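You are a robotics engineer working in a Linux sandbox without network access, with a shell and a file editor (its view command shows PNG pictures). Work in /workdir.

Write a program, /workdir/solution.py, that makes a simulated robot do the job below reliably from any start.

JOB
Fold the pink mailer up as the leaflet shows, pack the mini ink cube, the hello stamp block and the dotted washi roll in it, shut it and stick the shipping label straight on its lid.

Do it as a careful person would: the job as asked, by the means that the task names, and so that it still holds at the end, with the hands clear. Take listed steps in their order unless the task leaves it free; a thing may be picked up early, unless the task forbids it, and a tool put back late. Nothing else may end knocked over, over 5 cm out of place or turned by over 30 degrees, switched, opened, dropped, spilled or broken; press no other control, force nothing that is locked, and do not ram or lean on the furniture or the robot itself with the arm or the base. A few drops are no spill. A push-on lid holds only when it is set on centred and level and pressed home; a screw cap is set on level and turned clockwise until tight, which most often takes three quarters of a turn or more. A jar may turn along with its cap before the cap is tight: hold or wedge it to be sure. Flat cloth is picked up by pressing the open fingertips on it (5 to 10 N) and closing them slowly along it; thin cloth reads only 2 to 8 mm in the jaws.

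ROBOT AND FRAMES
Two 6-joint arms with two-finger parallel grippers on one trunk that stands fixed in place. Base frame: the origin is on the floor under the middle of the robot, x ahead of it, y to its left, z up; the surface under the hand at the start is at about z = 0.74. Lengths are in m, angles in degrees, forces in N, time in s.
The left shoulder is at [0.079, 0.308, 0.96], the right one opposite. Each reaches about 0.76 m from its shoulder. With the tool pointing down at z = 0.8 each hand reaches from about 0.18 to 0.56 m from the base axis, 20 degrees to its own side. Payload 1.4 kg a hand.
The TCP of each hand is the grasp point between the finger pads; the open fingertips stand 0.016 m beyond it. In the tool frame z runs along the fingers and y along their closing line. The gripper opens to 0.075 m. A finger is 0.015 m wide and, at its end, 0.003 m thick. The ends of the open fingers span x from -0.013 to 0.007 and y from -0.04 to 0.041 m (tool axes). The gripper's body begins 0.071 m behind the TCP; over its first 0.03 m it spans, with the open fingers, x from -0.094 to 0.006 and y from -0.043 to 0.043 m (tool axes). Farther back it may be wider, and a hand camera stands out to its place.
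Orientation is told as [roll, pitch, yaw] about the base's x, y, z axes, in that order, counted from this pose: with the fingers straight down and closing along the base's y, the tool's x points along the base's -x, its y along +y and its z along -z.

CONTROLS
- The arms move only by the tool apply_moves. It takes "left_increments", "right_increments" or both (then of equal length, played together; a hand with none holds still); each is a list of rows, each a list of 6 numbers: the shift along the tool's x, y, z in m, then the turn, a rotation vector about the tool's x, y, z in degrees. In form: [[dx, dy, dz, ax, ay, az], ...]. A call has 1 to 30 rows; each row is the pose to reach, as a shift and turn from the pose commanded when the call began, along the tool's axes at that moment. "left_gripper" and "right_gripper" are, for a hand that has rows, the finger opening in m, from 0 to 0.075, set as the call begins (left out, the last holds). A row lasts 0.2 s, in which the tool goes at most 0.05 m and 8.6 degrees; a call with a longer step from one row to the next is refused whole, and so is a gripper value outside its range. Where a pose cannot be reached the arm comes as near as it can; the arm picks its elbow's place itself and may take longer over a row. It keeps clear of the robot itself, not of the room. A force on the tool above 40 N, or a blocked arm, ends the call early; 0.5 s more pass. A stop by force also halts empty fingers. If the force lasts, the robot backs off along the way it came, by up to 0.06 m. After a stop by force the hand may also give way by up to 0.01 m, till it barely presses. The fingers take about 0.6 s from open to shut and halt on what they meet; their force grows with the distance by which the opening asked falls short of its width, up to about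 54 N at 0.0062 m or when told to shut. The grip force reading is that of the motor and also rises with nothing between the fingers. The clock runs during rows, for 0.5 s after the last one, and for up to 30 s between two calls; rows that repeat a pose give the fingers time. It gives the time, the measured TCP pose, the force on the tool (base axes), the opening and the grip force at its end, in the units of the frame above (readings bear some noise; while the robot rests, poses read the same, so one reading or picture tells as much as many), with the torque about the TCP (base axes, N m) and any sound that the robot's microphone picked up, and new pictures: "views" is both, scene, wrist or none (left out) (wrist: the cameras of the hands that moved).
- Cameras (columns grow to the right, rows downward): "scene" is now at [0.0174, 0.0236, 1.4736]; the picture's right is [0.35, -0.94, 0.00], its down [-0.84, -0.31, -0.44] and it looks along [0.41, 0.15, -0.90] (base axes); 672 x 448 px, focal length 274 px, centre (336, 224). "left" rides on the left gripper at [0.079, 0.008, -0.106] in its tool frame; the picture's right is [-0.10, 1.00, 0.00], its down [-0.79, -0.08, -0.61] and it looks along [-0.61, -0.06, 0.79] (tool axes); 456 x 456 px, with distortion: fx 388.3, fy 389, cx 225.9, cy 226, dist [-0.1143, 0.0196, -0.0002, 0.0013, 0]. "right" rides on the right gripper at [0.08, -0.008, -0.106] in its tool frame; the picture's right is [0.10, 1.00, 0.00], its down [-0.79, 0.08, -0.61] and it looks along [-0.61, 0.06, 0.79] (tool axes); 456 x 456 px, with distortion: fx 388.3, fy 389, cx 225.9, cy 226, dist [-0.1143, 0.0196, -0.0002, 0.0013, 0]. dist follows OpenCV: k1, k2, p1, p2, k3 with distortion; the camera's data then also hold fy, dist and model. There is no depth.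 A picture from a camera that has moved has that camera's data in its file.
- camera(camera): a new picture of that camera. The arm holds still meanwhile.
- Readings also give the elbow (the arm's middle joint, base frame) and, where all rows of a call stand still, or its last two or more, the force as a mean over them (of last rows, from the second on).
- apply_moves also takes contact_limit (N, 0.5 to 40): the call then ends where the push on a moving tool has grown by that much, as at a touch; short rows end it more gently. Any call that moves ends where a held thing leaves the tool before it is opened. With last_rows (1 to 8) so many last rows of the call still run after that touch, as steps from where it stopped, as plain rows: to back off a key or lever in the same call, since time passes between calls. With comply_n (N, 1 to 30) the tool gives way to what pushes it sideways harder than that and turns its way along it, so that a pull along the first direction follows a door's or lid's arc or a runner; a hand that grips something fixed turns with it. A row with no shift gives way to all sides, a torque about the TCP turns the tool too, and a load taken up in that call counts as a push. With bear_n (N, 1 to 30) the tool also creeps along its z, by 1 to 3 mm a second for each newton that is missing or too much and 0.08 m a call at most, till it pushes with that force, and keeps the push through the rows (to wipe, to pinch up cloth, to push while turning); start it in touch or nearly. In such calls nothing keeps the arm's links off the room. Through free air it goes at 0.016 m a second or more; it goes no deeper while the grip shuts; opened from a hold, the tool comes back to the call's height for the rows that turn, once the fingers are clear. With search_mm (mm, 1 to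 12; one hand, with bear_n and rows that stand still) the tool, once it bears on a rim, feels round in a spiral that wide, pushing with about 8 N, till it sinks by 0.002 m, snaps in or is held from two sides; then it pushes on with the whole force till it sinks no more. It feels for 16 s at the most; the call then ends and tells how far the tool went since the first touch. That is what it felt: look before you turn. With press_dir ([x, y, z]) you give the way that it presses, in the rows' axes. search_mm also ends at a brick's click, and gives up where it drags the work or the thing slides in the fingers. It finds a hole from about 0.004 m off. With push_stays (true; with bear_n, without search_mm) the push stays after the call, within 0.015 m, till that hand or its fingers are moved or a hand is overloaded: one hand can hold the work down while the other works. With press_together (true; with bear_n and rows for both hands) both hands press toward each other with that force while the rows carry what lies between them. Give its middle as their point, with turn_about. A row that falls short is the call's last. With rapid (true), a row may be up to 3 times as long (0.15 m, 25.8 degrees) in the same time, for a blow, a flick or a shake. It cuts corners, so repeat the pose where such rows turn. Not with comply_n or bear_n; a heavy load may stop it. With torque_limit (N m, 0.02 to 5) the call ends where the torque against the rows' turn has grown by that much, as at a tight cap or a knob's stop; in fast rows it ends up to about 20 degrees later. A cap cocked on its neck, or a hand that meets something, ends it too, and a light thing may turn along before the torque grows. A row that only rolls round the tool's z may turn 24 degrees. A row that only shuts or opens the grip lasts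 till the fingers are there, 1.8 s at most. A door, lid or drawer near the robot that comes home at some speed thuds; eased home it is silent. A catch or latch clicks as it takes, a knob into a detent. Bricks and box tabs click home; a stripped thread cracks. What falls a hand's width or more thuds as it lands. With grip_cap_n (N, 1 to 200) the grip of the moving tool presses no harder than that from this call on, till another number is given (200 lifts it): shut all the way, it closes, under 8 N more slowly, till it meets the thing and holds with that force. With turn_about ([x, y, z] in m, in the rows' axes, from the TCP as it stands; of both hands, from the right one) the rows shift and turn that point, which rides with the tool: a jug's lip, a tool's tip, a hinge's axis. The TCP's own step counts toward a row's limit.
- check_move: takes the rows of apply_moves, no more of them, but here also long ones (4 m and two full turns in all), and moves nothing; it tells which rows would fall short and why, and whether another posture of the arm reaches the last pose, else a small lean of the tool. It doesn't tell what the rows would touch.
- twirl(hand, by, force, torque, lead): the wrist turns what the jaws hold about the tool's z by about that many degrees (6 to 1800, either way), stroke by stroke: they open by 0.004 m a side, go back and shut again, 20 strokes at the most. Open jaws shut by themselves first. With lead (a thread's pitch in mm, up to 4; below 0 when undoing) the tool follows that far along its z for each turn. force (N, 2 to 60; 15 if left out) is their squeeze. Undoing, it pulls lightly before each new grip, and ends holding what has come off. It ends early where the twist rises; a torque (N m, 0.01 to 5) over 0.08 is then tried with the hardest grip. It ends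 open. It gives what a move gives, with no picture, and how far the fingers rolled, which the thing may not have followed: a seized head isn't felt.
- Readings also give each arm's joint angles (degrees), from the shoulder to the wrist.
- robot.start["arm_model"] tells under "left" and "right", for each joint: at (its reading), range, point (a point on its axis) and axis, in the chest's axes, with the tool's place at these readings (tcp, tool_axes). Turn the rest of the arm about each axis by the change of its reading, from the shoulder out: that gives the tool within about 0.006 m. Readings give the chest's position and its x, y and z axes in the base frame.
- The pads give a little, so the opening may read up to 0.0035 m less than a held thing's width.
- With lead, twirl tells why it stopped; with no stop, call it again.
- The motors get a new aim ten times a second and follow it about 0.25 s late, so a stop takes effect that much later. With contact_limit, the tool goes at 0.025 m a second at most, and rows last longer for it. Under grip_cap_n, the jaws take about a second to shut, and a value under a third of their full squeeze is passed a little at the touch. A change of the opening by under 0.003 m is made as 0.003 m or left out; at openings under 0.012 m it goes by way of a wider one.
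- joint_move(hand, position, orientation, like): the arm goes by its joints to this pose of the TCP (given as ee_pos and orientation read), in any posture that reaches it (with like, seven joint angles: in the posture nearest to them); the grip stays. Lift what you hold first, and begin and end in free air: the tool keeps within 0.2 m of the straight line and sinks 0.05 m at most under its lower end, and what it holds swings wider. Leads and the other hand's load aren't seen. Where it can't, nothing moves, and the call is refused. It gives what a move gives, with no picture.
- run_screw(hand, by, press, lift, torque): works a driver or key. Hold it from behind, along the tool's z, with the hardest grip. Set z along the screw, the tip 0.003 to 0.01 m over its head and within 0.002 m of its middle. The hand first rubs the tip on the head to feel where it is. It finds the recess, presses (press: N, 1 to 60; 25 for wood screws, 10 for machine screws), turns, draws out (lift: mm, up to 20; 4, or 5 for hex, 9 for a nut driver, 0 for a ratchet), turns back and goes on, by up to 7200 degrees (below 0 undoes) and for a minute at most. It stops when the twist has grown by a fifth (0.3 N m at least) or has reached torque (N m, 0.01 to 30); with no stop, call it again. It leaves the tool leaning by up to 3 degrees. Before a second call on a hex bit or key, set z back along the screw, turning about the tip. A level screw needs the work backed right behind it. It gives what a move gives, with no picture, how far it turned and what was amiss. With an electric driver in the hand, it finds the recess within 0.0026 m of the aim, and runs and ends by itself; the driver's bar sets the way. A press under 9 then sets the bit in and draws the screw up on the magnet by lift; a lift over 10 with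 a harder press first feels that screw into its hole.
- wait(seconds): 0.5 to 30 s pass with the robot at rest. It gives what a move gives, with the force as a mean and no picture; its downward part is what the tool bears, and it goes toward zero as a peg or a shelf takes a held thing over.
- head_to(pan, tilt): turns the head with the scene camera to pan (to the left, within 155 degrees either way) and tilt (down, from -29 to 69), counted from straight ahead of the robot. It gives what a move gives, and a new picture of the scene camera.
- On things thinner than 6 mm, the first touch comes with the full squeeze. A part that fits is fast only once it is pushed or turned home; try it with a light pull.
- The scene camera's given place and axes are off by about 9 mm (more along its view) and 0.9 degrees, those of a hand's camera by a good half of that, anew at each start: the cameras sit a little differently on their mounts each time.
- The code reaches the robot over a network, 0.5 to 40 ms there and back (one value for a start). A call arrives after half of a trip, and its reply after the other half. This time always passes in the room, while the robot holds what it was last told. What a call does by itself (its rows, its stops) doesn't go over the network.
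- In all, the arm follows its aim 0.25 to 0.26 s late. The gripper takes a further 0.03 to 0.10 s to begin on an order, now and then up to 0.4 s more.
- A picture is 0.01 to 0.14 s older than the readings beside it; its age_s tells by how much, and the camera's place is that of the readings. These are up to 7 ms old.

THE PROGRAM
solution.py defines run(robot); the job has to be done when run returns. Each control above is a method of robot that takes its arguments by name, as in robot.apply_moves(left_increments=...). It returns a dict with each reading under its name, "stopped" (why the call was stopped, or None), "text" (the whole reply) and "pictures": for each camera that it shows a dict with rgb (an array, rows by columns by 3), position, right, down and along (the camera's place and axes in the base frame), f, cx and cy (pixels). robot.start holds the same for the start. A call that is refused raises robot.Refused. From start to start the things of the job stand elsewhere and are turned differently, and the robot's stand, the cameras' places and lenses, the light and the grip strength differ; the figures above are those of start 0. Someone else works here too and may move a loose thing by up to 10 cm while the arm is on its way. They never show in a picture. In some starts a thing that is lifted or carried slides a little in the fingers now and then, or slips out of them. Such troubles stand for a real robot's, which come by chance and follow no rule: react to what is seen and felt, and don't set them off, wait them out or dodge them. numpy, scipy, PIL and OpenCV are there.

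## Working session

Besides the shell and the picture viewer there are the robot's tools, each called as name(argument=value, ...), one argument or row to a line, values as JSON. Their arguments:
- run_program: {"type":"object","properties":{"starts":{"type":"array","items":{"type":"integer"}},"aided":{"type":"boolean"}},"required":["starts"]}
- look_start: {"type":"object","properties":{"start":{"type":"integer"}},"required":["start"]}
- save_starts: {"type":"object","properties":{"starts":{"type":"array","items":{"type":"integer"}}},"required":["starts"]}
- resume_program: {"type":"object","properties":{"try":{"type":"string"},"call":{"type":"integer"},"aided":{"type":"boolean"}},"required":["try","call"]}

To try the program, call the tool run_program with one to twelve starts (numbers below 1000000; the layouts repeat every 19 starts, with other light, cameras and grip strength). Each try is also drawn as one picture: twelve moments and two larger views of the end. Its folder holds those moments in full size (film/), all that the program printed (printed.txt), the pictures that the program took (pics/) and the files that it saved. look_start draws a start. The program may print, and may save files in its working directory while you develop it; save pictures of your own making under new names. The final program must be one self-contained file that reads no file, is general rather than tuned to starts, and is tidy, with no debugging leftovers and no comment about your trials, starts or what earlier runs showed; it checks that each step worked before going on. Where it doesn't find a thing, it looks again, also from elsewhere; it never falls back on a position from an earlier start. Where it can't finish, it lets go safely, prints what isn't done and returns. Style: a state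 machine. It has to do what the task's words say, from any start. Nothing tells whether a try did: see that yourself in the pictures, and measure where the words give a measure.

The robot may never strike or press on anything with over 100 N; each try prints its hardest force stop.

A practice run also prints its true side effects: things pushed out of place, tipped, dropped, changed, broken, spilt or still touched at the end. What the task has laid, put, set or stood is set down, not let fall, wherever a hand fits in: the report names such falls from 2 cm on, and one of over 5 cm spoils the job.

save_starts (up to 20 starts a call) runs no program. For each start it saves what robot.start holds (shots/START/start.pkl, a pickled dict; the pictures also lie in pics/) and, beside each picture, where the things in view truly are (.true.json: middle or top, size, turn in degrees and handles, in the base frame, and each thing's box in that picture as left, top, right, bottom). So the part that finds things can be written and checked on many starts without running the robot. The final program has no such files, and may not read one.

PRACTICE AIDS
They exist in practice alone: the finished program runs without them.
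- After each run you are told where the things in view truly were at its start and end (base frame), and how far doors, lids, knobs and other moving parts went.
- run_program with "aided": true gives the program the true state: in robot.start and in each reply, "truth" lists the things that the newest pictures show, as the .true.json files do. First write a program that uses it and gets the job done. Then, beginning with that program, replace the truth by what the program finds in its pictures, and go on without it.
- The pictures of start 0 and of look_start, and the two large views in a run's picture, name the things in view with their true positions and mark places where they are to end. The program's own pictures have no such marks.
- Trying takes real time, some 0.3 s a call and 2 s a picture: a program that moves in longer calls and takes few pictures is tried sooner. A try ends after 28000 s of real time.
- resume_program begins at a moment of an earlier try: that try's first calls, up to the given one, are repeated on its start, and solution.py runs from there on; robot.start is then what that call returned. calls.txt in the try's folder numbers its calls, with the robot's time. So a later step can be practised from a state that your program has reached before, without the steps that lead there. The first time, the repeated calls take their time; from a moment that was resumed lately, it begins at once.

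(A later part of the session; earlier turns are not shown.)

```bash
cd /workdir && cat src/30_vision.py src/40_tracker.py dev/plan.py dev/e_front.py dev/e_ear.py dev/e1.py dev/last dev/mont.py
```

```text
# ---------------------------------------------------------------------------------------------
# The robot's own shape, as convex lumps

CAMERA_MOUNT = {
    "left": frame((78.92, 7.38, -121.79), turn((-28.412, -31.349, 91.751))),
    "right": frame((80.97, -7.25, -122.88), turn((-30.532, -27.698, 81.105))),
}
FINGER_LUMPS = (  # x, z and thickness
    ((6, 0, 1.8), (-6, 0, 1.8), (7, -25, 6), (-30, -25, 7)),
    ((7, -25, 6), (-30, -25, 7), (8, -62, 21), (-55, -50, 18), (8, -80, 21), (-55, -80, 24)),
    ((-55, -50, 18), (-55, -80, 24), (-92, -66, 29), (-92, -80, 29)),
)
BASE_PLATE = ((-75, 152), (-425, 425), (85, 146))


def block(xs, ys, zs):
    return np.array([(x, y, z) for x in xs for y in ys for z in zs], float)


def drum(a, b, radius):
    u = unit(cross(b - a, vec(0.37, 0.59, 0.71)))
    angles = np.arange(0, 360, 36)
    ring = radius * (np.outer(cos(angles), u) + np.outer(sin(angles), cross(unit(b - a), u)))
    return np.vstack([a + ring, b + ring])


def hand_lumps(hand, pose, gap):
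    eye = CAMERA_MOUNT[hand][:3, 3] + (2, 0, -8)
    lumps = [[(x, s * (gap / 2 + y), z) for x, z, thick in lump for y in (0, thick)]
             for lump in FINGER_LUMPS for s in (1, -1)]
    lumps += [block((-94, 8), (-gap / 2 - 29, gap / 2 + 29), (-74, -88)), block((-94, 8), (-44, 44), (-76, -102)),
              drum(vec(-44, 0, -100), vec(-44, 0, -215), 31), block((-92, -70), (-16, 16), (-100, -122)),
              eye + block((-15, 15), (-12, 12), (-15, 15)), drum(eye, vec(-20, 0, -130), 5)]
    return [place(pose, lump) for lump in lumps]


def arm_lumps(hand, chain, gap):
    p = chain.points
    outward = SIDE[hand] * chain.axes[4]
    knuckle = p[2] + 60 * turn(-(90 - FOREARM_BEND) * chain.axes[2]) @ chain.ways[2]
    return hand_lumps(hand, chain.pose, gap) + [
        drum(p[4] + 30 * outward, p[4] + 102 * outward, 33), drum(p[3] + 10 * outward, p[4] + 10 * outward, 42),
        drum(p[3] - 45 * chain.axes[3], p[3] + 45 * chain.axes[3], 36), drum(knuckle, p[3], 40),
        np.vstack([drum(point - 52 * chain.axes[2], point + 52 * chain.axes[2], 42) for point in (p[2], knuckle)]),
        drum(p[1], p[2], 48)]


# ---------------------------------------------------------------------------------------------
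# Pictures

class View:
    """One picture, its lens, and the robot's state when it was taken."""

    def __init__(self, name, picture, joints, swings, gaps):
        self.name, self.rgb = name, np.asarray(picture["rgb"])
        self.joints, self.swings, self.gaps = joints, swings, gaps
        self.focal = vec(picture["f"], picture.get("fy", picture["f"]))
        self.centre = vec(picture["cx"], picture["cy"])
        self.dist = np.asarray(picture.get("dist", np.zeros(5)), float)
        self.given = frame(to_world(picture["position"]), np.array([picture[k] for k in ("right", "down", "along")]).T)
        self.pose = self.given

    def project(self, points):
        """Pixels of world points; those behind or far beside the camera land well outside the picture."""
        local = (np.asarray(points, float) - self.pose[:3, 3]) @ self.pose[:3, :3]
        flat = local[..., :2] / np.maximum(local[..., 2:], 1.0)
        k1, k2, p1, p2, _ = self.dist
        r2 = np.minimum((flat ** 2).sum(axis=-1, keepdims=True), 2.0)
        skew = 2 * np.clip(flat @ vec(p2, p1), -0.01, 0.01)[..., None]
        return self.centre + self.focal * (flat * (1 + k1 * r2 + k2 * r2 ** 2 + skew) + r2 * vec(p2, p1))

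    def rays(self, pixels):
        flat = ((np.asarray(pixels, float) - self.centre) / self.focal).reshape(-1, 1, 2)
        flat = cv2.undistortPoints(flat, np.eye(3), self.dist)[:, 0]
        return np.c_[flat, np.ones(len(flat))] @ self.pose[:3, :3].T

    def on_level(self, pixels, height):
        rays, eye = self.rays(pixels), self.pose[:3, 3]
        return eye + rays * ((height - eye[2]) / np.minimum(rays[:, 2:], -1e-3))

    def inside(self, pixels, margin=0):
        return ((pixels >= margin) & (pixels < vec(*self.rgb.shape[1::-1]) - 1 - margin)).all(axis=-1)

    def colours(self, blur):
        return cv2.GaussianBlur(self.rgb.astype(np.float32), (0, 0), blur)

    def mask_of(self, lumps, grow):
        mask = np.zeros(self.rgb.shape[:2], np.uint8)
        for lump in lumps:
            ahead = (lump - self.pose[:3, 3]) @ self.pose[:3, 2] > 15
            if ahead.sum() >= 3:
                cv2.fillConvexPoly(mask, cv2.convexHull(self.project(lump[ahead]).round().astype(np.int32)), 1)
        return cv2.dilate(mask, np.ones((2 * grow + 1, 2 * grow + 1), np.uint8))


def sample(image, pixels, order=1):
    return map_coordinates(image, [pixels[..., 1], pixels[..., 0]], order=order, mode="nearest")


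def redness(colours):
    """Above zero on the pink card, near zero on grey things, below zero on the green mat."""
    return (colours[..., 0] - colours[..., 1]) / (colours[..., 0] + colours[..., 1] + 20)


def find_fingertips(views):
    """Pixels of the two open fingertips' corners, from pictures with differing backgrounds."""
    view = views[0]
    bright = np.percentile([v.colours(0.6).max(axis=2) for v in views], 85, axis=0)
    to_camera = view.pose @ inverse(CAMERA_MOUNT[view.name])
    across, along = np.meshgrid(np.arange(20, 60, 0.1), np.arange(-22, 18, 0.1))
    pixels = []
    for s in (1, -1):
        grid = view.project(place(to_camera, np.stack([np.full_like(across, 6), s * across, along], axis=-1)))
        patch = sample(bright, grid)
        level = (np.percentile(patch[:60], 8) + np.percentile(patch[100:], 60)) / 2
        _, labels = cv2.connectedComponents((patch < level).astype(np.uint8))
        if not labels[0].any():
            return None
        finger = labels == np.bincount(labels[0][labels[0] > 0]).argmax()
        end = np.flatnonzero(finger.sum(axis=1) > 4).max()
        if not 35 < end < len(patch) - 5 or finger[end - 30].sum() > 75:
            return None
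        pixels.append(grid[end, np.flatnonzero(finger[end - 30]).max() - 15])
    return np.array(pixels)


# ---------------------------------------------------------------------------------------------
# One estimate of the arms' errors, the cameras' mounts and the mailer's pose and folds

ARM_AT = {"left": 0, "right": 29}  # 17 kinematic errors, 6 of the camera's mount, 6 of momentary slack
SCENE_AT, BOX_AT, CREASE_AT = 58, 64, 70
ARM_SPREAD = [6, 5, 4, 0.4, 0.5, 0.5, 0.4, 0.4, 0.5, 2, 2, 2.5] + [0.55] * 5 + [5] * 3 + [0.4] * 3
SLACK = vec(0.06, 0.05, 0.03, 0.08, 0.05, 0.05)
FINGERTIP_CORNERS = np.array([(6, 39.0, -1.1), (6, -39.0, -1.1)])


class Edges:
    """Points on the mailer's rim with the places where one picture shows them."""

    def __init__(self, view, panel, local, normal, target, found):
        self.view, self.expected = view, panel
        self.panel, self.local, self.normal, self.target = panel[found], local[found], normal[found], target[found]
        self.miss = np.zeros(found.sum())


class Tracker:
    NAMES = list(PANELS)
    MOVED_BY = np.array([[crease in lineage(name) for crease in CREASES] for name in PANELS])

    def __init__(self):
        spread = (ARM_SPREAD + list(SLACK)) * 2 + [6, 6, 10, 0.8, 0.8, 0.8] + [0.01] * (6 + len(CREASES))
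        self.state = np.zeros(len(spread))
        self.cover = np.diag(np.square(spread))
        for at in ARM_AT.values():
            self.state[at + 4] = -1.0
        self.edges = []

    # -- what is known

    @property
    def box(self):
        x = self.state[BOX_AT:BOX_AT + 6]
        return frame(x[:3], turn((x[3], x[4], 0)) @ turn(x[5] * EZ))

    @property
    def angles(self):
        return dict(zip(CREASES, self.state[CREASE_AT:]))

    def panels(self):
        return folded(self.box, self.angles)

    def errors(self, hand):
        return self.state[ARM_AT[hand]:ARM_AT[hand] + 17]

    def chain(self, hand, view):
        slack = self.state[ARM_AT[hand] + 23:ARM_AT[hand] + 29]
        return true_chain(hand, view.joints[hand] + slack, self.errors(hand), view.swings[hand])

    def aim(self, view):
        """Gives the view its true pose; returns the camera's motion per unit of each unknown."""
        spin, slide = np.zeros((2, len(self.state), 3))

        def turns(index, axes, points):
            spin[index:index + len(axes)] = np.radians(axes)
            slide[index:index + len(axes)] = np.cross(points, np.radians(axes))

        if view.name == "scene":
            at, mount = SCENE_AT, view.given
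        else:
            at, chain = ARM_AT[view.name], self.chain(view.name, view)
            slide[at:at + 3], slide[at + 12:at + 17] = np.eye(3), chain.ways
            turns(at + 3, np.eye(3), chain.points[0])
            turns(at + 6, chain.axes, chain.points)
            turns(at + 23, chain.axes, chain.points)
            at, mount = at + 17, chain.pose @ CAMERA_MOUNT[view.name]
        view.pose = mount @ frame(self.state[at:at + 3], turn(self.state[at + 3:at + 6]))
        slide[at:at + 3] = mount[:3, :3].T
        turns(at + 3, mount[:3, :3].T, view.pose[:3, 3])
        return spin, slide

    def robot_mask(self, view):
        lumps = [lump for hand in HANDS for lump in arm_lumps(hand, self.chain(hand, view), view.gaps[hand])]
        return view.mask_of(lumps + [block(*BASE_PLATE)], 2 if view.name == "scene" else 5)

    # -- what may have changed

    def reset(self, index, value, spread):
        self.state[index] = value
        self.cover[index, :] = self.cover[:, index] = 0
        self.cover[index, index] = np.square(spread)

    def put_box(self, x, y, yaw, shift, twist):
        self.reset(BOX_AT + np.arange(6), (x, y, 0, 0, 0, yaw), (shift, shift, 0.01, 0.01, 0.01, twist))

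    def loosen(self, shift, twist):
        index = BOX_AT + np.array([0, 1, 5])
        self.cover[index, index] += np.square([shift, shift, twist])

    def expect(self, crease, angle=None, spread=10.0):
        index = CREASE_AT + CREASES.index(crease)
        self.reset(index, self.state[index] if angle is None else angle, spread)

    # -- what the pictures add

    def find_edges(self, view, images, reach):
        """Searches across each visible piece of rim for the step from card to what lies behind it."""
        red, tint, hidden = images
        poses, eye = self.panels(), view.pose[:3, 3]
        parts = []
        for number, (name, pose) in enumerate(poses.items()):
            rim = RIMS[name]
            face = CARD if place(inverse(pose), eye)[2] > 0 else 0.0
            local = np.c_[rim[:, :2], np.full(len(rim), face)]
            points = place(pose, local)
            parts.append((np.full(len(rim), number), local, points, rim[:, 2:] @ pose[:3, :2].T,
                          np.tile(pose[:3, 2], (len(rim), 1))))
        panel, local, points, outward, facing = (np.concatenate(part) for part in zip(*parts))
        pixels = view.project(points)
        along = unit(view.project(points + np.cross(facing, outward)) - pixels)
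        normal = np.c_[along[:, 1], -along[:, 0]]
        normal *= np.sign(((view.project(points + outward) - pixels) * normal).sum(axis=1))[:, None]
        square = np.abs((unit(points - eye) * facing).sum(axis=1))
        keep = np.flatnonzero(view.inside(pixels, 5) & (square > 0.1) & (sample(hidden, pixels, 0) == 0))
        if len(keep):
            beside = eye + view.rays(pixels[keep] + 3 * normal[keep])
            keep = keep[np.isinf(first_hit(poses, eye, beside))]
        panel, local, pixels, normal = panel[keep], local[keep], pixels[keep], normal[keep]

        steps = np.arange(-reach - 4, reach + 4.1, 0.5)
        line = pixels[:, None] + steps[None, :, None] * normal[:, None]
        light, colour, blocked = sample(red, line), sample(tint, line), sample(hidden, line, 0)
        drop = (light[:, 6:-10] - light[:, 10:-6]) / (light[:, :-16] + 20)
        plausible = (colour[:, :-16] > 0.05) & (colour[:, 16:] < -0.08) & (blocked[:, 8:-8] == 0)
        score = drop * plausible * np.exp(-0.5 * (steps[8:-8] / reach) ** 2)
        score[:, [0, -1]] = 0
        rows, best = np.arange(len(score)), np.clip(score.argmax(axis=1), 1, score.shape[1] - 2)
        before, peak, after = (drop[rows, best + k] for k in (-1, 0, 1))
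        offset = steps[8:-8][best] + 0.25 * np.clip((before - after) / np.minimum(before - 2 * peak + after, -1e-5), -2, 2)
        return Edges(view, panel, local, normal, pixels + offset[:, None] * normal, score[rows, best] > 0.08)

    def rows_for(self, view, points, normal, target):
        """Misses along the normals in pixels, and their slopes for motions of the camera and of the points."""
        spin, slide = self.aim(view)
        pixels = view.project(points)
        slope = np.stack([((view.project(points + 0.1 * e) - pixels) * normal).sum(axis=1) / 0.1 for e in np.eye(3)], 1)
        moment = np.cross(points, slope)
        return ((target - pixels) * normal).sum(axis=1), -(slope @ slide.T + moment @ spin.T), slope, moment

    def edge_rows(self, edges):
        poses = self.panels()
        stack = np.array(list(poses.values()))[edges.panel]
        points = np.einsum("nij,nj->ni", stack[:, :3, :3], edges.local) + stack[:, :3, 3]
        edges.miss, rows, slope, moment = self.rows_for(edges.view, points, edges.normal, edges.target)
        axes = np.radians([EX, EY, EZ] + [poses[name][:3, :3] @ PANELS[name].axis for name in CREASES])
        pivots = [self.box[:3, 3]] * 3 + [place(poses[name], PANELS[name].pivot) for name in CREASES]
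        rows[:, BOX_AT:BOX_AT + 3] = slope
        rows[:, BOX_AT + 3:] = moment @ axes.T + slope @ np.cross(pivots, axes).T
        rows[:, CREASE_AT:] *= self.MOVED_BY[edges.panel]
        return rows

    def update(self, views, reaches=(20, 12, 7, 4, 3)):
        """Fits all unknowns to the pictures, searching ever nearer to where the edges are expected."""
        for at in ARM_AT.values():
            self.reset(at + 23 + np.arange(6), 0, SLACK)
        before, firmness = self.state.copy(), np.linalg.inv(self.cover)
        images = [(view.colours(0.7)[..., 0], redness(view.colours(1.0))) for view in views]
        for reach in reaches:
            self.edges = []
            for view, image in zip(views, images):
                self.aim(view)
                span = max(3, reach // 3) if view.name == "scene" else reach
                self.edges.append(self.find_edges(view, (*image, self.robot_mask(view)), span))
            for _ in range(3):
                weight, pull = firmness.copy(), firmness @ (before - self.state)
                for edges in self.edges:
                    if len(edges.miss):
                        rows = self.edge_rows(edges)
                        noise = max(0.6, reach / (15 if edges.view.name == "scene" else 5))
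                        trust = 1 / (8 * (noise ** 2 + edges.miss ** 2))
                        weight += rows.T @ (rows * trust[:, None])
                        pull += rows.T @ (trust * edges.miss)
                self.state += np.linalg.solve(weight, pull)
        self.cover = np.linalg.inv(weight)
        for view in views:
            self.aim(view)

    def fit_fingertips(self, view, pixels):
        """Ties a hand's camera to its fingers."""
        before, firmness = self.state.copy(), np.linalg.inv(self.cover)
        at = ARM_AT[view.name] + 17
        for _ in range(3):
            points = np.repeat(place(self.chain(view.name, view).pose, FINGERTIP_CORNERS), 2, axis=0)
            miss, rows, _, _ = self.rows_for(view, points, np.tile(np.eye(2), (2, 1)), np.repeat(pixels, 2, axis=0))
            rows[:, :at] = rows[:, at + 6:] = 0
            weight = firmness + rows.T @ rows / 0.6 ** 2
            self.state += np.linalg.solve(weight, firmness @ (before - self.state) + rows.T @ miss / 0.6 ** 2)
        self.cover = np.linalg.inv(weight)

    def agreement(self, *names):
        """Share and number of the expected rim points that the last pictures showed in their place."""
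        numbers = [self.NAMES.index(name) for name in names or self.NAMES]
        expected = sum(np.isin(edges.expected, numbers).sum() for edges in self.edges)
        shown = sum((np.isin(edges.panel, numbers) & (np.abs(edges.miss) < 1.5)).sum() for edges in self.edges)
        return shown / max(expected, 1), shown


import sys; sys.path.insert(0,'/workdir/dev')
from lib import *
from scipy.optimize import nnls
def dist(A,B):
    c=A.mean(0); M=np.vstack([np.c_[(A-c).T,-(B-c).T],np.r_[np.ones(len(A)),np.zeros(len(B))]*3e3,np.r_[np.zeros(len(A)),np.ones(len(B))]*3e3])
    return nnls(M,np.array([0,0,0,3e3,3e3]),maxiter=500)[1]
def mindist(As,Bs,cap=60):
    best=(cap,-1,-1)
    ca=[(a.min(0),a.max(0)) for a in As]; cb=[(b.min(0),b.max(0)) for b in Bs]
    for i,a in enumerate(As):
        for k,b in enumerate(Bs):
            if norm(np.maximum(0,np.maximum(ca[i][0]-cb[k][1],cb[k][0]-ca[i][1])))<best[0]:
                d=dist(a,b)
                if d<best[0]-1e-3 or (d<.01): best=(d+.011*(d<.01),i,k)
    return best
def slabs(box,angles):
    return {n:place(P,np.array([(x,y,z) for x,y in PANELS[n].outline for z in(0,CARD)])) for n,P in folded(box,angles).items()}
def A(**k):
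    full={abbr(n):n for n in CREASES}; out={}
    for n,v in k.items():
        for m in ([n] if n in full else ['l'+n,'r'+n]): out[full[m]]=v
    return out
def boxat(x,y,yaw): return frame((x,y,0),turn(yaw*EZ))
def lumps_of(box,poses,gaps={}):
    L={};R={}
    for h,p in poses.items():
        q,room=solve_arm(h,box@p); L[h]=arm_lumps(h,Chain(h,q),gaps.get(h,0)); R[h]=(q,room)
    return L,R
def check(tag,box,poses,angles={},gaps={},near=4):
    L,R=lumps_of(box,poses,gaps); S=slabs(box,angles); s=tag
    for h in L:
        s+=f' | {h[0]} room {R[h][1]:.0f}'+(f' q{R[h][0].round()}' if R[h][1]<5 else '')
        z=min(l[:,2].min() for l in L[h][2:]); d=mindist(L[h][:-2],[block(*BASE_PLATE)])[0]
        s+=(f' low {z:.0f}' if z<8 else '')+(f' plate {d:.0f}' if d<20 else '')
        for n,p in S.items():
            d,i,_=mindist(L[h],[p],near)
            if i>=0: s+=f' {abbr(n)}:{d:.0f}#{i}'
    if len(L)==2:
        d,i,k=mindist(*L.values()); s+=f' | hh {d:.0f}'+(f'#{i},{k}' if i>=0 else '')
    print(s)
def draw(box,poses,angles={},gaps={},views=((90,-90),(0,180),(0,90)),size=300,span=500,tag=''):
    L,R=lumps_of(box,poses,gaps); items=[(p,(190,170,240)) for p in slabs(box,angles).values()]+[(block(*BASE_PLATE),(90,90,90))]
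    for h in L: items+=[(l,(200,120,40) if h=='left' else (40,150,40)) for l in L[h][:-2]]
    ims=[]; Bi=inverse(box)
    for el,az in views:
        if el==90: az=180
        eye=vec(cos(el)*cos(az),cos(el)*sin(az),sin(el)); right=vec(-sin(az),cos(az),0); up=cross(eye,right)
        im=np.full((size,size,3),255,np.uint8)
        for p,c in sorted(items,key=lambda t:place(Bi,t[0]).mean(0)@eye):
            q=place(Bi,p)-(20,0,120*(el<90)); px=(np.c_[q@right,-q@up]*size/span+size/2).astype(np.int32); H=cv2.convexHull(px)
            o=im.copy(); cv2.fillConvexPoly(o,H,c); im=cv2.addWeighted(o,.35,im,.65,0); cv2.polylines(im,[H],True,tuple(int(v*.6) for v in c),1)
        cv2.putText(im,tag,(2,12),0,.45,(0,0,0),1); ims.append(im)
    return np.vstack(ims)
def show(ims): cv2.imwrite('/workdir/tmp/m.png',np.hstack(ims))
def main(robot):
    j=restore(robot); b=j.body; tr=j.tracker; B=tr.box
    H=lambda z:B@stance((25,-15,z),-180,52,-90)
    def P(a,r,dz=0): return B@stance((-51.5-r*cos(a)-1.8,25+np.interp(a,(70,90),(0,17)),r*sin(a)+dz),90,np.interp(a,(50,110),(0,25)),90)
    def F(a,n,t=2.2): return vec(n*cos(a)+t*sin(a),-n*cos(a)/8,t*cos(a)-n*sin(a))
    def arc(*ar,**k): b.move('left',*[P(a,r) for a,r in ar],push=[F(a,0) for a,r in ar],**k)
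    b.swing({'right':H(30),'left':P(0,62,30)},grips={'left':0,'right':0})
    b.move('right',H(4),speed=40); b.move('right',H(2),push=(0,0,-16)); j.look('left','scene')
    def Q(a,r=52,dz=-1): 
        p=P(a,r-1.8*(g>0),dz); return about(p[:3,3],-L*EY)@p@frame((0,g/2,0))
    def seat(N):
        b.move('left',Q(0,58,3),Q(0,57,0),speed=50); b.move('left',Q(0,54,-.5),speed=20,push=(.5,0,-1)); b.move('left',Q(0),push=(N,-N/8,-1))
    g,L=0,0
    for a in(5,7,9,12):
        seat(4); b.move('left',Q(a),speed=20,push=(4,-.5,0)); top=ang('front'); b.move('left',*[Q(a)]*5,Q(a,56),push=[(f,0,0) for f in(3,2,1.3,.6,0,0)]); log('prelift',a,top,ang('front'))
    for N,g,L in((6,0,0),(7,0,-5),(6,50,3),(8,75,2)):
        b.move('left',Q(0,62,30),gap=g)
        seat(4); b.move('left',Q(7),speed=20,push=(4,-.5,0)); b.move('left',*[Q(7)]*5,Q(7,56),push=[(f,0,0) for f in(3,2,1.3,.6,0,0)]); out=f"N{N} g{g} L{L} pre {ang('front')}"
        seat(N); out+=f" seated {ang('front')}"
        for a in(7,15,21,24,28,32,36,42,50,60,70):
            b.move('left',Q(a),speed=20,push=F(a/2,np.interp(a,(30,70),(N,4)),0)); p=(inverse(B)@b.pose('left')@frame((0,-g/2,0)))[:3,3]; out+=f" {a}:{ang('front'):.1f}({p[2]:.1f})"
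            if a>8 and ang('front')<a/2-4: break
        log(out)
        if ang('front')>30: break
    b.move('left',Q(60,90),P(60,90),gap=0); st(j,'rest',[]); b.move('left',P(20,70),P(3,60),P(3,52)); A=range(10,71,10); b.move('left',*[P(a,48) for a in A],push=[F(a/2,4) for a in A])
    assert ang('front')>30
    arc((80,45),(90,40)); st(j,'90',['left']); b.move('left',P(80,50),P(30,70)); st(j,'off',[])
    b.move('left',P(20,60),P(40,45)); arc((50,42),(60,40),(70,40),(80,40),(90,40)); st(j,'90',['left']); b.note(j.robot.wait(seconds=20)); st(j,'90',['left']);  b.move('left',P(80,50),P(30,70)); st(j,'off',[])
    b.move('left',P(20,60),P(40,45)); arc(*[(a,40) for a in range(50,171,10)]); st(j,'170',['left']); b.move('left',P(180,40,3),push=(0,0,-5)); st(j,'5N',['left']); b.move('left',P(180,40,3),push=(0,0,-10)); st(j,'10N',['left']); sync(j,'left','scene','right')
    b.move('left',*[P(a,40) for a in range(170,59,-10)]); st(j,'off',[]); sync(j,'left','scene','right'); checkpoint(j,'front')
    b.move('left',P(70,70),P(110,70),P(115,45))
    for a in(75,60,40,20):
        b.move('left',P(90,45),P(a,45)); st(j,f'back{a}',['left']);b.move('left',P(90,45),P(110,45)); st(j,'off',[])
def main(robot):
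    j=restore(robot); b=j.body; tr=j.tracker; B=tr.box
    H=lambda z:B@stance((0,-42,z),-90,35,-90)
    def E(a,r=38,z=10): 
        p=place(folded(np.eye(4),{'front':78,'left front ear':a})['left front ear'],(-51.5-z,80+r,-2-4*abs(sin(a))))
        return B@stance(p,90,40,np.interp(a,(0,120),(108,90)))
    b.follow({'right':[shifted(b.goal('right'),50*EZ)],'left':[shifted(b.goal('left'),vec(0,30,50))]})
    b.swing({'right':H(70),'left':shifted(E(-30),60*EZ)},grips={'right':56})
    b.move('right',H(5),speed=40); b.move('right',H(3),push=(0,0,-14)); sync(j,'left','right')
    b.move('left',E(-30)); b.move('left',*[E(a) for a in range(-20,91,10)]); st(j,'ear90',['left'])
    b.move('left',*[E(a) for a in range(100,151,10)],push=(-1,-.6,0)); st(j,'ear150',['left']); b.note(j.robot.wait(seconds=8))
    b.move('left',*[E(a) for a in range(140,49,-10)]); st(j,'off',[]); sync(j,'left','right','scene')
    P=lambda y,z,l=0:B@stance((-22,y,z),180,l,90)
    b.move('left',shifted(b.goal('left'),vec(0,40,40))); b.swing({'left':P(205,30)}); b.view('scene'); checkpoint(j,'ear')
    b.move('left',P(200,1),speed=50); b.move('left',P(197,-.5),speed=20,push=(0,-.5,-1)); b.move('left',P(196,-.5),push=(0,-4,-1))
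    def C(a,r=111): return P(85+r*cos(a),r*sin(a)-.5)
    def F(a,n,t=1): return vec(0,-n*cos(a)-t*sin(a),t*cos(a)-n*sin(a))
    for A in(range(4,33,4),range(36,61,4)):
        b.move('left',*[C(a) for a in A],push=[F(a,4,.5) for a in A]); st(j,'lift',['left'])
    assert ang('left outer')>30
    b.move('left',C(70),C(80,108),C(90,90),push=F(80,0)); st(j,'up',['left']); checkpoint(j,'up')
    g=32
    def T(y,z,g=32): return P(y+g/2,z)
    b.move('left',*[P(82-34*sin(a),56+34*cos(a)) for a in range(10,91,10)],push=[(0,-2.5*cos(a),-2.5*sin(a)) for a in range(10,91,10)]); st(j,'over',['left']); sync(j,'left','right')
    b.move('left',T(50,56),push=(0,0,-3),gap=g,speed=100); st(j,'open',['left'])
    for z in(45,35,25,15):
        b.move('left',T(53,z),push=(0,0,-3),speed=30); st(j,f'z{z}',['left'])
    sync(j,'left','right','scene')
    for g in(24,16,10,5):
        b.move('left',T(85-max(g,10),15,max(g,10)),gap=g); st(j,f'g{g}',['left'])
    b.move('left',P(80,15),gap=30); st(j,'open',['left']); b.move('left',P(80,80)); st(j,'off',[]); sync(j,'left','right','scene'); checkpoint(j,'side')
def run(robot):
    j=restore(robot); b=j.body; tr=j.tracker
    m=truth_now()[0]['pink mailer']; tr.put_box(m['centre'][0]*1000,m['centre'][1]*1000,m['yaw']+90,1,1)
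    b.swing(PARKED); b.note(j.robot.head_to(pan=0,tilt=64)); j.look('scene',reaches=(30,20,9,4))
    j.calibrate(); j.look('scene'); checkpoint(j,'calibrated'); B=tr.box
    b.swing({'right':B@stance((0,-40,40),-150,15,-90),'left':B@stance((-72,140,40),180,30,90)},grips={'left':0,'right':0}); st(j,'swung')
    b.follow({'right':[B@stance((0,-40,10),-150,15,-90)],'left':[B@stance((-72,140,10),180,30,90)]},speed=40); st(j,'down')
    b.settle(*HANDS); st(j,'settled')
    for f in (0,3,6,12,6):
        b.move('right',B@stance((0,-40,2),-150,15,-90),speed=20,push=(0,0,-f)); st(j,f'push{f}',['right']); log(b.reply['right_wrist_force'])
    for z in (4,2,0,-2):
        b.move('left',B@stance((-72,140,z),180,30,90),speed=20); st(j,f'z{z}',['left']); log(b.reply['left_wrist_force'])
    b.move('left',B@stance((-72,131,1),180,30,90),speed=20,push=(0,0,-1)); st(j,'slide',['left'])
    b.move('left',B@stance((-72,124,1),180,30,90),speed=20,push=(0,-2,-1)); st(j,'slide',['left']); j.look('left')
    def arc(a,r): return B@stance((-72,80+r*cos(a),1+r*sin(a)),180,30,90)
    for a,r in((10,44),(25,42),(45,36),(70,32),(95,32)):
        b.move('left',arc(a,r),speed=25,push=(0,-2*(a<30),0)); st(j,f'arc{a}',['left'])
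    tr.expect('left front ear',95,20); j.look('left','scene')
    b.move('left',arc(20,45)); st(j,'released',['left']); tr.expect('left front ear',truth_now()[1].get('left front ear',60),20); j.look('left','scene','right')
    b.note(j.robot.wait(seconds=10)); st(j,'10s',['left'])
#!/bin/bash
ls -d /workdir/runs/* | sort | tail -1
#!/usr/bin/env python3
# usage: mont.py cols scale file[:x0,y0,x1,y1] ...   (wrist pictures are turned upright)
import sys,cv2,numpy as np,os
cols=int(sys.argv[1]); sc=float(sys.argv[2]); ims=[]
for a in sys.argv[3:]:
    f,_,c=a.partition(':'); im=cv2.imread(f)
    if f.endswith('_left.png') or f.endswith('_right.png'): im=im[::-1,::-1]
    if c: x0,y0,x1,y1=map(int,c.split(',')); im=im[y0:y1,x0:x1]
    im=cv2.resize(im,None,fx=sc,fy=sc,interpolation=cv2.INTER_CUBIC if sc>1 else cv2.INTER_AREA)
    cv2.putText(im,os.path.basename(f)[:-4],(2,12),0,.45,(0,255,255),1); ims.append(im)
H=max(i.shape[0] for i in ims); W=max(i.shape[1] for i in ims)
rows=-(-len(ims)//cols); g=np.zeros((rows*H,cols*W,3),np.uint8)
for k,i in enumerate(ims): g[k//cols*H:k//cols*H+i.shape[0],k%cols*W:k%cols*W+i.shape[1]]=i
cv2.imwrite('/workdir/tmp/m.png',g); print(g.shape)
```

View /workdir/start0/pics/000_scene.png

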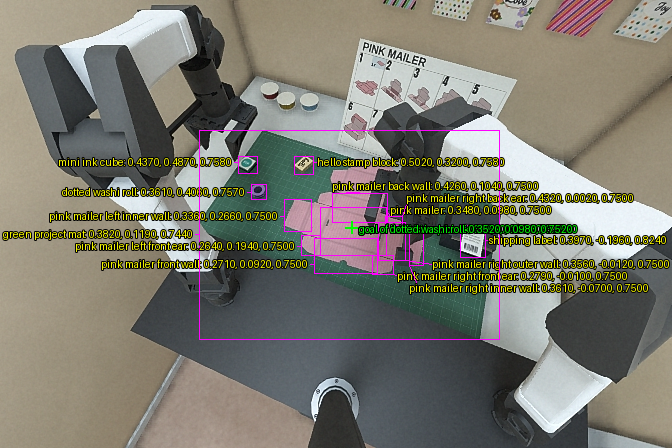

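```bash
cd /workdir && ls runs/ runs/025_start1 runs/024_start1; cat runs/024_start1/log.txt; cat runs/025_start1/log.txt; cat shots/1/*scene*.true.json | head -c 5000; ls shots/1
```

```text
runs/:
002_start1
003_start0
004_start0
005_start0
006_start1
006_start2
006_start9
007_start1
008_start1
009_start1
010_start1
011_start1
012_start1
013_start1
014_start1
015_start1
016_start1
017_start1
018_start1
019_start1
020_start1
021_start1
022_start1
023_start1
024_start1
025_start1

runs/024_start1:
c0154.pkl
c0177.pkl
calls.txt
film
film.png
log.txt
o0158l.jpg
o0158r.jpg
o0167l.jpg
o0167r.jpg
o0167s.jpg
o0177l.jpg
o0177r.jpg
o0177s.jpg
pics
printed.txt
solution.py
u0158.pkl
u0167.pkl
u0177.pkl

runs/025_start1:
calls.txt
film
film.png
log.txt
pics
printed.txt
solution.py
pre [3.8, 3.1, 2.8] [0.2, 0.9, 1.1]
[0.1, 0.9, 1.1]
[151] lift l[-22.6 188.7  32.1] e[-0.6 -1.8 -1.7] g0.0 T354,2,0 front:74 lo:11 lt:8 li:8 rfe:-9
[152] lift l[-22.8 171.7  62.5] e[-0.8 -3.1 -2.2] g0.0 T354,2,0 front:74 lo:24 lt:13 li:12 rfe:-9
[153] lift l[-23.2 136.9  93. ] e[-1.2 -3.6 -2.7] g0.0 T354,2,0 front:74 lo:50 lt:13 li:12 lfe:90 rfe:-9
[154] up l[-23.2  83.2  90.5] e[-1.2 -1.8  1. ] g0.0 T354,2,0 front:74 back:2 lo:87 lt:7 li:6 lfe:90 rfe:-9
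== checkpoint 154 up t=217.0
[155] over l[-23.2  45.8  57.3] e[-1.2 -2.2  1.3] g0.0 T354,2,0 front:71 back:2 lo:98 lt:63 li:15 lfe:122 rfe:-9
[158] look lr box [353.9   2.4  -0.1] T354,2,0 agr 0.58/91 front=71(71) back=1(0) lo=98(98) lt=63(63) li=15(15) lfe=122(122) rfe=-9(-9)
[159] open l[-22.5  56.8  56.3] e[-0.2 -8.4  0.3] g32.2 T354,2,0 front:68 lo:93 lt:72 li:14 lfe:116 rfe:-9
[160] z45 l[-22.6  57.3  55.8] e[ -0.3 -11.   10.8] g32.2 T354,2,0 front:68 lo:93 lt:73 li:12 lfe:115 rfe:-9
[161] z35 l[-22.6  54.   54.7] e[ -0.2 -14.3  19.7] g31.8 T354,2,0 front:70 lo:97 lt:74 li:6 lfe:125 rfe:-9
[162] z25 l[-22.4  48.7  52.6] e[ -0.1 -19.5  27.6] g31.8 T354,2,0 front:71 lo:103 lt:84 li:-1 lfe:144 rfe:-9
[163] z15 l[-22.3  47.   51. ] e[  0.  -21.2  36. ] g31.5 T354,2,0 front:70 lo:105 lt:89 li:-3 lfe:151 rfe:-9
[167] look lrs box [353.7   2.9  -0.1] T354,2,0 agr 0.73/175 front=70(70) lo=105(105) lt=89(89) li=-3(-3) lfe=151(151) rfe=-9(-9)
[168] g24 l[-22.2  47.7  50.4] e[ -0.  -24.   35.4] g23.4 T354,2,0 front:68 lo:107 lt:91 li:-4 lfe:154 rfe:-9
[169] g16 l[-22.2  50.3  49.7] e[ -0.  -25.4  34.7] g15.7 T354,2,0 front:66 lo:108 lt:90 li:-3 lfe:155 rfe:-9
[170] g10 l[-22.   52.5  49. ] e[  0.2 -26.2  34. ] g9.5 T354,2,0 front:65 lo:109 lt:88 li:-3 lfe:155 rfe:-9
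[171] g5 l[-22.1  54.5  46.7] e[  0.1 -24.3  31.7] g3.8 T354,2,0 front:62 lo:110 lt:102 li:-2 lfe:159 rfe:-9
[172] open l[-21.8  44.3  48.8] e[  0.4 -34.5  33.8] g29.4 T354,2,0 front:62 lo:108 lt:114 li:-2 lfe:164 rfe:-9
[173] off  T354,2,0 front:62 lo:72 lt:69 li:4 lfe:95 rfe:-9
[177] look lrs box [353.6   2.   -0.2] T354,2,0 agr 0.56/180 front=60(62) back=1(2) lo=73(72) lt=69(69) li=4(4) lfe=95(95) rfe=-9(-9)
== checkpoint 177 side t=231.0
pre [3.1, 3.9, 3.7] [1, 0.8, 0.9]
[151] lift l[-21.  213.4  23. ] e[ 1.   2.3 -3.6] g43.7 T354,2,0 front:74 lo:4 lt:9 li:9 rfe:-9
[152] lift l[-21.2 208.9  33.7] e[ 0.8  5.9 -3.4] g43.7 T354,2,0 front:74 lo:5 lt:14 li:14 rfe:-9
[153] lift l[-21.4 197.4  44. ] e[ 0.6  4.9 -1.3] g43.7 T354,2,0 front:74 lt:35 li:17 rfe:-9
Traceback (most recent call last):
  File "solution.py", line 934, in run
    try: main(robot)
         ~~~~^^^^^^^
  File "solution.py", line 958, in main
    assert ang('left inner')>30
           ^^^^^^^^^^^^^^^^^^^^
AssertionError

pics
start.pklcat: 'shots/1/*scene*.true.json': No such file or directory
```

```bash
cd /workdir && ls shots/1/pics && python3 -c "
import json,glob
f=glob.glob('shots/1/pics/*scene*.true.json')[0]
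d=json.load(open(f))
for t in (d if isinstance(d,list) else d['things']):
    print({k:v for k,v in t.items() if k not in('box',)})
" | cut -c1-330
```

```text
000_left.json
000_left.png
000_left.true.json
000_right.json
000_right.png
000_right.true.json
000_scene.json
000_scene.png
000_scene.true.json
{'name': 'pink mailer', 'centre': [0.352, 0.001, 0.75], 'size': [0.166, 0.103, 0.003], 'yaw': -89.0, 'tilt': 0, 'foot_top_z': [0.749, 0.752]}
{'name': 'mini ink cube', 'centre': [0.571, 0.204, 0.758], 'size': [0.042, 0.042, 0.018], 'yaw': 100.0, 'tilt': 0, 'foot_top_z': [0.749, 0.767]}
{'name': 'pink mailer inside', 'top': [0.356, 0.001, 0.752], 'size': [0.122, 0.076], 'yaw': -89.0}
{'name': 'hello stamp block', 'centre': [0.514, 0.273, 0.758], 'size': [0.052, 0.034, 0.019], 'yaw': 81.0, 'tilt': 0, 'foot_top_z': [0.749, 0.768]}
{'name': 'dotted washi roll', 'centre': [0.395, 0.386, 0.757], 'size': [0.042, 0.04, 0.017], 'yaw': 137.0, 'tilt': 0, 'foot_top_z': [0.749, 0.766]}
{'name': 'shipping label', 'centre': [0.446, -0.313, 0.824], 'size': [0.05, 0.075, 0.0], 'yaw': -89.0, 'tilt': 0, 'foot_top_z': [0.824, 0.825]}
{'name': 'pink mailer right front ear', 'centre': [0.277, -0.102, 0.75], 'handles': [[0.281, -0.119, 0.75]], 'moves': 'turns', 'axis': [-1.0, -0.01, 0.0], 'pivot': [0.274, -0.08, 0.75], 'now': -0.0, 'shut_open': [90.0, 0.0]}
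{'name': 'pink mailer front wall', 'centre': [0.274, 0.0, 0.75], 'moves': 'turns', 'axis': [-0.01, 1.0, 0.0], 'pivot': [0.301, 0.001, 0.75], 'now': 0.0, 'shut_open': [90.0, 0.0]}
{'name': 'pink mailer right outer wall', 'centre': [0.353, -0.109, 0.75], 'moves': 'turns', 'axis': [-1.0, -0.01, 0.0], 'pivot': [0.353, -0.082, 0.75], 'now': 0.0, 'shut_open': [90.0, 0.0]}
{'name': 'pink mailer right wall top', 'centre': [0.354, -0.139, 0.75], 'moves': 'turns', 'axis': [-1.0, -0.01, 0.0], 'pivot': [0.354, -0.135, 0.75], 'now': -0.0, 'shut_open': [90.0, 0.0]}
{'name': 'pink mailer right inner wall', 'centre': [0.354, -0.168, 0.75], 'handles': [[0.354, -0.186, 0.75]], 'moves': 'turns', 'axis': [-1.0, -0.01, 0.0], 'pivot': [0.354, -0.142, 0.75], 'now': -0.0, 'shut_open': [90.0, 0.0]}
{'name': 'pink mailer right back ear', 'centre': [0.43, -0.1, 0.75], 'handles': [[0.426, -0.117, 0.75]], 'moves': 'turns', 'axis': [-1.0, -0.01, 0.0], 'pivot': [0.432, -0.078, 0.75], 'now': 0.0, 'shut_open': [90.0, 0.0]}
{'name': 'pink mailer left front ear', 'centre': [0.274, 0.102, 0.75], 'handles': [[0.278, 0.12, 0.75]], 'moves': 'turns', 'axis': [1.0, 0.01, 0.0], 'pivot': [0.272, 0.08, 0.75], 'now': -0.0, 'shut_open': [90.0, 0.0]}
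{'name': 'pink mailer back wall', 'centre': [0.43, 0.002, 0.75], 'moves': 'turns', 'axis': [0.01, -1.0, 0.0], 'pivot': [0.403, 0.002, 0.75], 'now': -0.0, 'shut_open': [90.0, 0.0]}
{'name': 'green project mat', 'centre': [0.427, 0.002, 0.744], 'size': [0.8, 0.42, 0.009], 'yaw': -89.0, 'tilt': 0, 'foot_top_z': [0.74, 0.749]}
{'name': 'pink mailer left inner wall', 'centre': [0.35, 0.17, 0.75], 'handles': [[0.35, 0.188, 0.75]], 'moves': 'turns', 'axis': [1.0, 0.01, 0.0], 'pivot': [0.35, 0.144, 0.75], 'now': -0.0, 'shut_open': [90.0, 0.0]}
```

```bash
cd /workdir && ls runs/024_start1/film runs/024_start1/pics | head -60; dev/mont.py 3 1 runs/024_start1/o0158l.jpg runs/024_start1/o0158r.jpg runs/024_start1/o0177r.jpg
```

```text
runs/024_start1/film:
00_201s.png
01_201s.png
02_201s.png
03_201s.png
04_213s.png
05_219s.png
06_224s.png
07_225s.png
08_231s.png
09_231s.png
10_231s.png
11_231s.png

runs/024_start1/pics:
173_scene.json
173_scene.png
174_scene.json
174_scene.png
189_scene.json
189_scene.png
190_left.json
190_left.png
191_right.json
191_right.png
197_scene.json
197_scene.png
198_left.json
198_left.png
199_right.json
199_right.png
200_scene.json
200_scene.png
207_scene.json
207_scene.png
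208_left.json
208_left.png
209_right.json
209_right.png
210_scene.json
210_scene.png
(456, 1368, 3)
```

View /workdir/tmp/m.png

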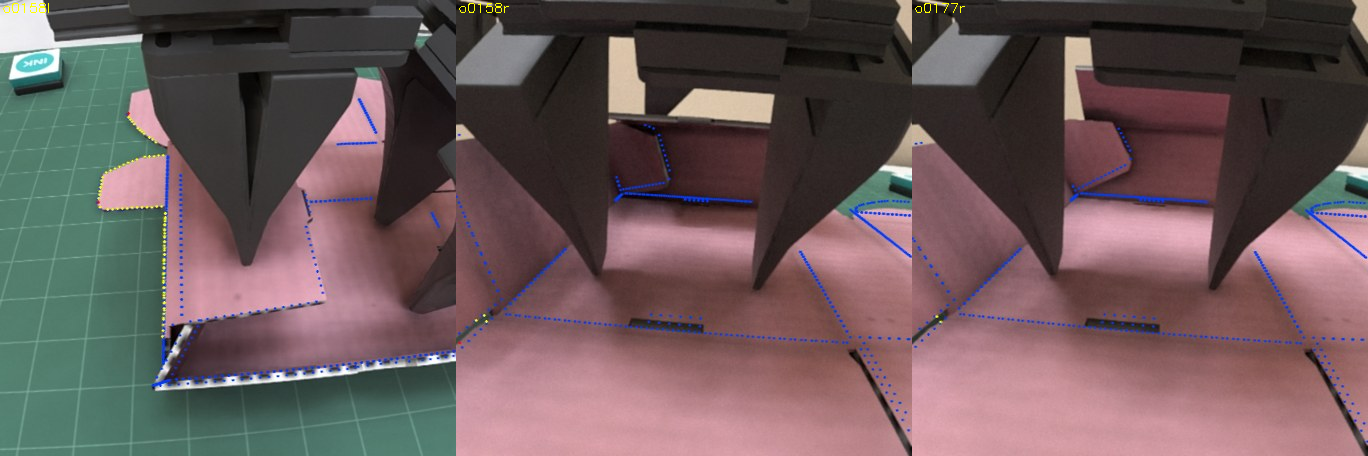

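```bash
cd /workdir && cat > dev/e2.py <<'EOF'
def main(robot):
    j=restore(robot); b=j.body; tr=j.tracker; B=tr.box
    for at in ARM_AT.values(): tr.state[at+2]+=1.1
    G0=50
    def P(p,g=G0,l=-2): return B@stance((-22,*p),180,l,90)@frame((0,g/2+1,0))
    U=lambda a:vec(cos(a),sin(a))
    def S(o,t,i,r): return vec(83.2,1.35)+53.1*U(o)+6.9*U(o+t)+r*U(o+t+i)+1.8*U(o+t+i-90)
    def Fm(o,t,i,r,mo,mt):
        p=S(o,t,i,r); a=p-vec(83.2,1.35); c=a-53.1*U(o); return vec(0,*np.linalg.solve([[-a[1],a[0]],[-c[1],c[0]]],[mo,mt]))
    def F(a,n,t=1): return vec(0,*(t*U(a+90)-n*U(a)))
    def seat(N): b.move('left',P((201,4)),P((199,1)),speed=50,gap=G0); b.move('left',P((196,.5)),speed=20,push=(0,-.5,-1)); b.move('left',P((195,.5)),push=(0,-N,-1))
    b.view('scene'); W=lambda:[ang('left '+n) for n in('outer','top','inner')]
    def C(a,r=57): return P(vec(138,.3)+r*U(a))
    for k in range(4):
        seat(4); b.move('left',C(13),speed=20,push=(0,-4,0)); t=W(); b.move('left',*[C(13,58)]*5,C(13,64),push=[(0,-f,0) for f in(2,1.3,.8,.4,0,0)]); log('pre',t,W())
        seat(5)
        for A in(range(5,31,5),range(35,46,5),range(50,61,5)):
            b.move('left',*[C(a) for a in A],push=[F(min(a,42),np.interp(a,(30,60),(6,4.5)),.5) for a in A]); st(j,'lift',['left'])
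            if ang('left inner')<4: break
        else: break
        b.move('left',C(A[-1],75),C(10,75))
    R=31
    b.move('left',C(70,53),C(80,47),P(S(0,80,15,R)),push=(0,-2.8,-.5)); st(j,'curl',['left']); checkpoint(j,'curl')
    for O in((0,10,20,30,40),(50,60,70,80,86)):
        b.move('left',*[P(S(o,72,15,R)) for o in O],push=[Fm(o,72,15,R,115,85) for o in O]); st(j,'outer',['left'])
    sync(j,'left','right')
    for t,i,g in((80,30,50),(85,40,46),(88,52,36),(90,62,28),(90,74,21),(90,84,14),(90,90,9),(90,90,4),(90,90,0)):
        b.move('left',P(S(88,t,i,R),max(g,9)),push=(0,.5,-3 if i<60 else -1),gap=g,speed=60); st(j,f'i{i} g{g}',['left'])
        if i in(52,84): sync(j,'left','right')
    b.move('left',b.goal('left'),gap=30); st(j,'open',['left']); b.move('left',shifted(b.goal('left'),60*EZ)); st(j,'off',[]); sync(j,'left','right','scene'); checkpoint(j,'side')
EOF
dev/build.py dev/e2.py runs/022_start1/c0141.pkl
```

```text
(no output)
```

resume_program(
  try="022_start1",
  call=141,
  aided=true,
)

```text
start 1: the program ran to its end; ended at 230 s after 39 calls; force stops 0; side effects: km box is still touched; picture: runs/026_start1/film.png
truly, at the start (base frame, m): pink mailer middle [0.352, 0.001, 0.75], turned -89.0 degrees; mini ink cube middle [0.571, 0.204, 0.758], turned 100.0 degrees; pink mailer inside top [0.356, 0.001, 0.752], turned -89.0 degrees; hello stamp block middle [0.514, 0.273, 0.758], turned 81.0 degrees; dotted washi roll middle [0.395, 0.386, 0.757], turned 137.0 degrees; shipping label middle [0.446, -0.313, 0.824], turned -89.0 degrees; pink mailer right front ear middle [0.277, -0.102, 0.75], turned to -0.0 degrees (shut 90.0, open 0.0); pink mailer front wall middle [0.274, 0.0, 0.75], turned to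 0.0 degrees (shut 90.0, open 0.0); pink mailer right outer wall middle [0.353, -0.109, 0.75], turned to 0.0 degrees (shut 90.0, open 0.0); pink mailer right wall top middle [0.354, -0.139, 0.75], turned to -0.0 degrees (shut 90.0, open 0.0); pink mailer right inner wall middle [0.354, -0.168, 0.75], turned to -0.0 degrees (shut 90.0, open 0.0); pink mailer right back ear middle [0.43, -0.1, 0.75], turned to 0.0 degrees (shut 90.0, open 0.0); pink mailer left front ear middle [0.274, 0.102, 0.75], turned to -0.0 degrees (shut 90.0, open 0.0); pink mailer back wall middle [0.43, 0.002, 0.75], turned to -0.0 degrees (shut 90.0, open 0.0); green project mat middle [0.427, 0.002, 0.744], turned -89.0 degrees; pink mailer left inner wall middle [0.35, 0.17, 0.75], turned to -0.0 degrees (shut 90.0, open 0.0)
truly, at the end (base frame, m): pink mailer middle [0.354, 0.002, 0.75], turned -90.0 degrees; mini ink cube middle [0.572, 0.204, 0.758], turned 100.0 degrees; pink mailer inside top [0.358, 0.002, 0.752], turned -90.0 degrees; hello stamp block middle [0.514, 0.273, 0.758], turned 81.0 degrees; dotted washi roll middle [0.395, 0.386, 0.757], turned 137.0 degrees; shipping label middle [0.446, -0.313, 0.824], turned -89.0 degrees; pink mailer right outer wall middle [0.354, -0.108, 0.751], turned to 0.0 degrees (shut 90.0, open 0.0); pink mailer left front ear middle [0.317, 0.082, 0.781], turned to 89.5 degrees (shut 90.0, open 0.0); pink mailer front wall middle [0.295, 0.002, 0.776], turned to 74.5 degrees (shut 90.0, open 0.0); pink mailer right front ear middle [0.293, -0.1, 0.774], turned to -8.6 degrees (shut 90.0, open 0.0); pink mailer right wall top middle [0.354, -0.138, 0.751], turned to -0.0 degrees (shut 90.0, open 0.0); green project mat middle [0.427,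 0.002, 0.744], turned -89.0 degrees; pink mailer right back ear middle [0.431, -0.1, 0.751], turned to 0.0 degrees (shut 90.0, open 0.0); pink mailer back wall middle [0.432, 0.002, 0.751], turned to 0.0 degrees (shut 90.0, open 0.0); pink mailer left outer wall middle [0.353, 0.112, 0.751], turned to 0.0 degrees (shut 90.0, open 0.0); pink mailer left inner wall middle [0.353, 0.16, 0.775], turned to 1.1 degrees (shut 90.0, open 0.0)
truly, parts that move: pink mailer right front ear turns from 90 (shut) to 0 (open) degrees: -0 at the start, -8.6 to -0 on the way, -8.6 at the end; pink mailer front wall turns from 90 (shut) to 0 (open) degrees: 0 at the start, 0 to 74.5 on the way, 74.5 at the end; pink mailer right outer wall turns from 90 (shut) to 0 (open) degrees: 0 at the start, 0 to 0 on the way, 0 at the end; pink mailer right wall top turns from 90 (shut) to 0 (open) degrees: -0 at the start, -0 to -0 on the way, -0 at the end; pink mailer right inner wall turns from 90 (shut) to 0 (open) degrees: -0 at the start, -0 to -0 on the way, -0 at the end; pink mailer right back ear turns from 90 (shut) to 0 (open) degrees: 0 at the start, 0 to 0 on the way, 0 at the end; pink mailer left front ear turns from 90 (shut) to 0 (open) degrees: -0 at the start, -0 to 90.5 on the way, 89.5 at the end; pink mailer back wall turns from 90 (shut) to 0 (open) degrees: -0 at the start, -0 to 0.1 on the way, 0 at the end
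```

```bash
cd /workdir && cat $(dev/last)/log.txt
```

```text
pre [3.1, 3.4, 3.1] [1, 0.9, 1.0]
[151] lift l[-20.8 215.5  26.5] e[ 1.2  2.1 -3.2] g49.3 T354,2,0 front:74 lo:5 lt:10 li:10 rfe:-9
[152] lift l[-20.9 209.   38.5] e[ 1.1  4.7 -3. ] g49.3 T354,2,0 front:74 lo:5 lt:18 li:15 rfe:-9
[153] lift l[-20.8 192.5  49.3] e[ 1.2  0.1 -1.2] g49.3 T354,2,0 front:74 lt:47 li:15 rfe:-9
[154] curl l[-19.3 152.5  44.2] e[  2.7 -10.1   4.1] g49.7 T354,2,0 front:74 back:2 lt:96 li:12 lfe:90 rfe:-9
== checkpoint 154 curl t=215.1
[155] outer l[-21.5 120.6  66.5] e[ 0.5 -9.4 -2.2] g49.7 T354,2,0 front:74 back:2 lt:48 li:1 lfe:90 rfe:-9
[156] outer l[-20.2  70.   59. ] e[ 1.8 -5.9 -4.4] g49.7 T354,2,0 front:74 lt:48 lfe:90 rfe:-9
[159] look lr box [353.8   1.9   0.1] T354,2,0 agr 0.45/73 front=74(74) lt=48(48) li=-0(1) lfe=90(90) rfe=-9(-9)
[160] i30 g50 l[-24.5  76.2  42.2] e[-2.5  2.2 -6.7] g49.7 T354,2,0 front:74 lt:48 li:1 lfe:90 rfe:-9
[161] i40 g46 l[-24.7  77.3  33.8] e[-2.7  2.3 -6.9] g45.8 T354,2,0 front:74 lt:48 li:1 lfe:90 rfe:-9
[162] i52 g36 l[-24.3  77.7  26.5] e[-2.2  2.9 -7.3] g35.7 T354,2,0 front:74 lt:48 li:1 lfe:90 rfe:-9
[165] look lr box [353.7   2.1  -0.4] T354,2,0 agr 0.60/79 front=74(74) back=-1(0) lt=47(48) li=1(1) lfe=90(90) rfe=-9(-9)
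[166] i62 g28 l[-24.2  78.4  25.7] e[-1.6  2.9 -3.5] g27.6 T354,2,0 front:74 lt:48 li:1 lfe:90 rfe:-9
[167] i74 g21 l[-25.6  81.4  22.3] e[-3.   3.7 -3.9] g20.6 T354,2,0 front:74 lt:48 li:1 lfe:90 rfe:-9
[168] i84 g14 l[-24.9  83.   21.3] e[-2.3  3.5 -3.2] g13.6 T354,2,0 front:74 lt:48 li:1 lfe:90 rfe:-9
[171] look lr box [353.7   1.9  -0.3] T354,2,0 agr 0.74/92 front=74(74) back=-2(0) lid=-1 lt=48(48) li=1(1) lfe=90(90) rfe=-9(-9)
[172] i90 g9 l[-25.   84.1  20.3] e[-2.6  3.7 -3.7] g9.5 T354,2,0 front:74 lt:48 li:1 lfe:86 rfe:-9
[173] i90 g4 l[-24.9  81.6  19.8] e[-2.5  1.2 -4.1] g3.5 T354,2,0 front:74 lt:48 li:1 lfe:88 rfe:-9
[174] i90 g0 l[-24.9  79.8  20.1] e[-2.5 -0.6 -3.8] g2.1 T354,2,0 front:74 lt:48 li:1 lfe:90 rfe:-9
[175] open l[-24.7  80.3  19.8] e[-2.2 -0.2 -4.2] g30.1 T354,2,0 front:74 lt:48 li:1 lfe:90 rfe:-9
[176] off  T354,2,0 front:74 lt:48 li:1 lfe:90 rfe:-9
[180] look lrs box [354.3   2.2   0. ] T354,2,0 agr 0.73/348 front=74(74) lid=-1 lt=48 li=1(1) lfe=89(90) rfe=-8(-9)
== checkpoint 180 side t=230.4
```

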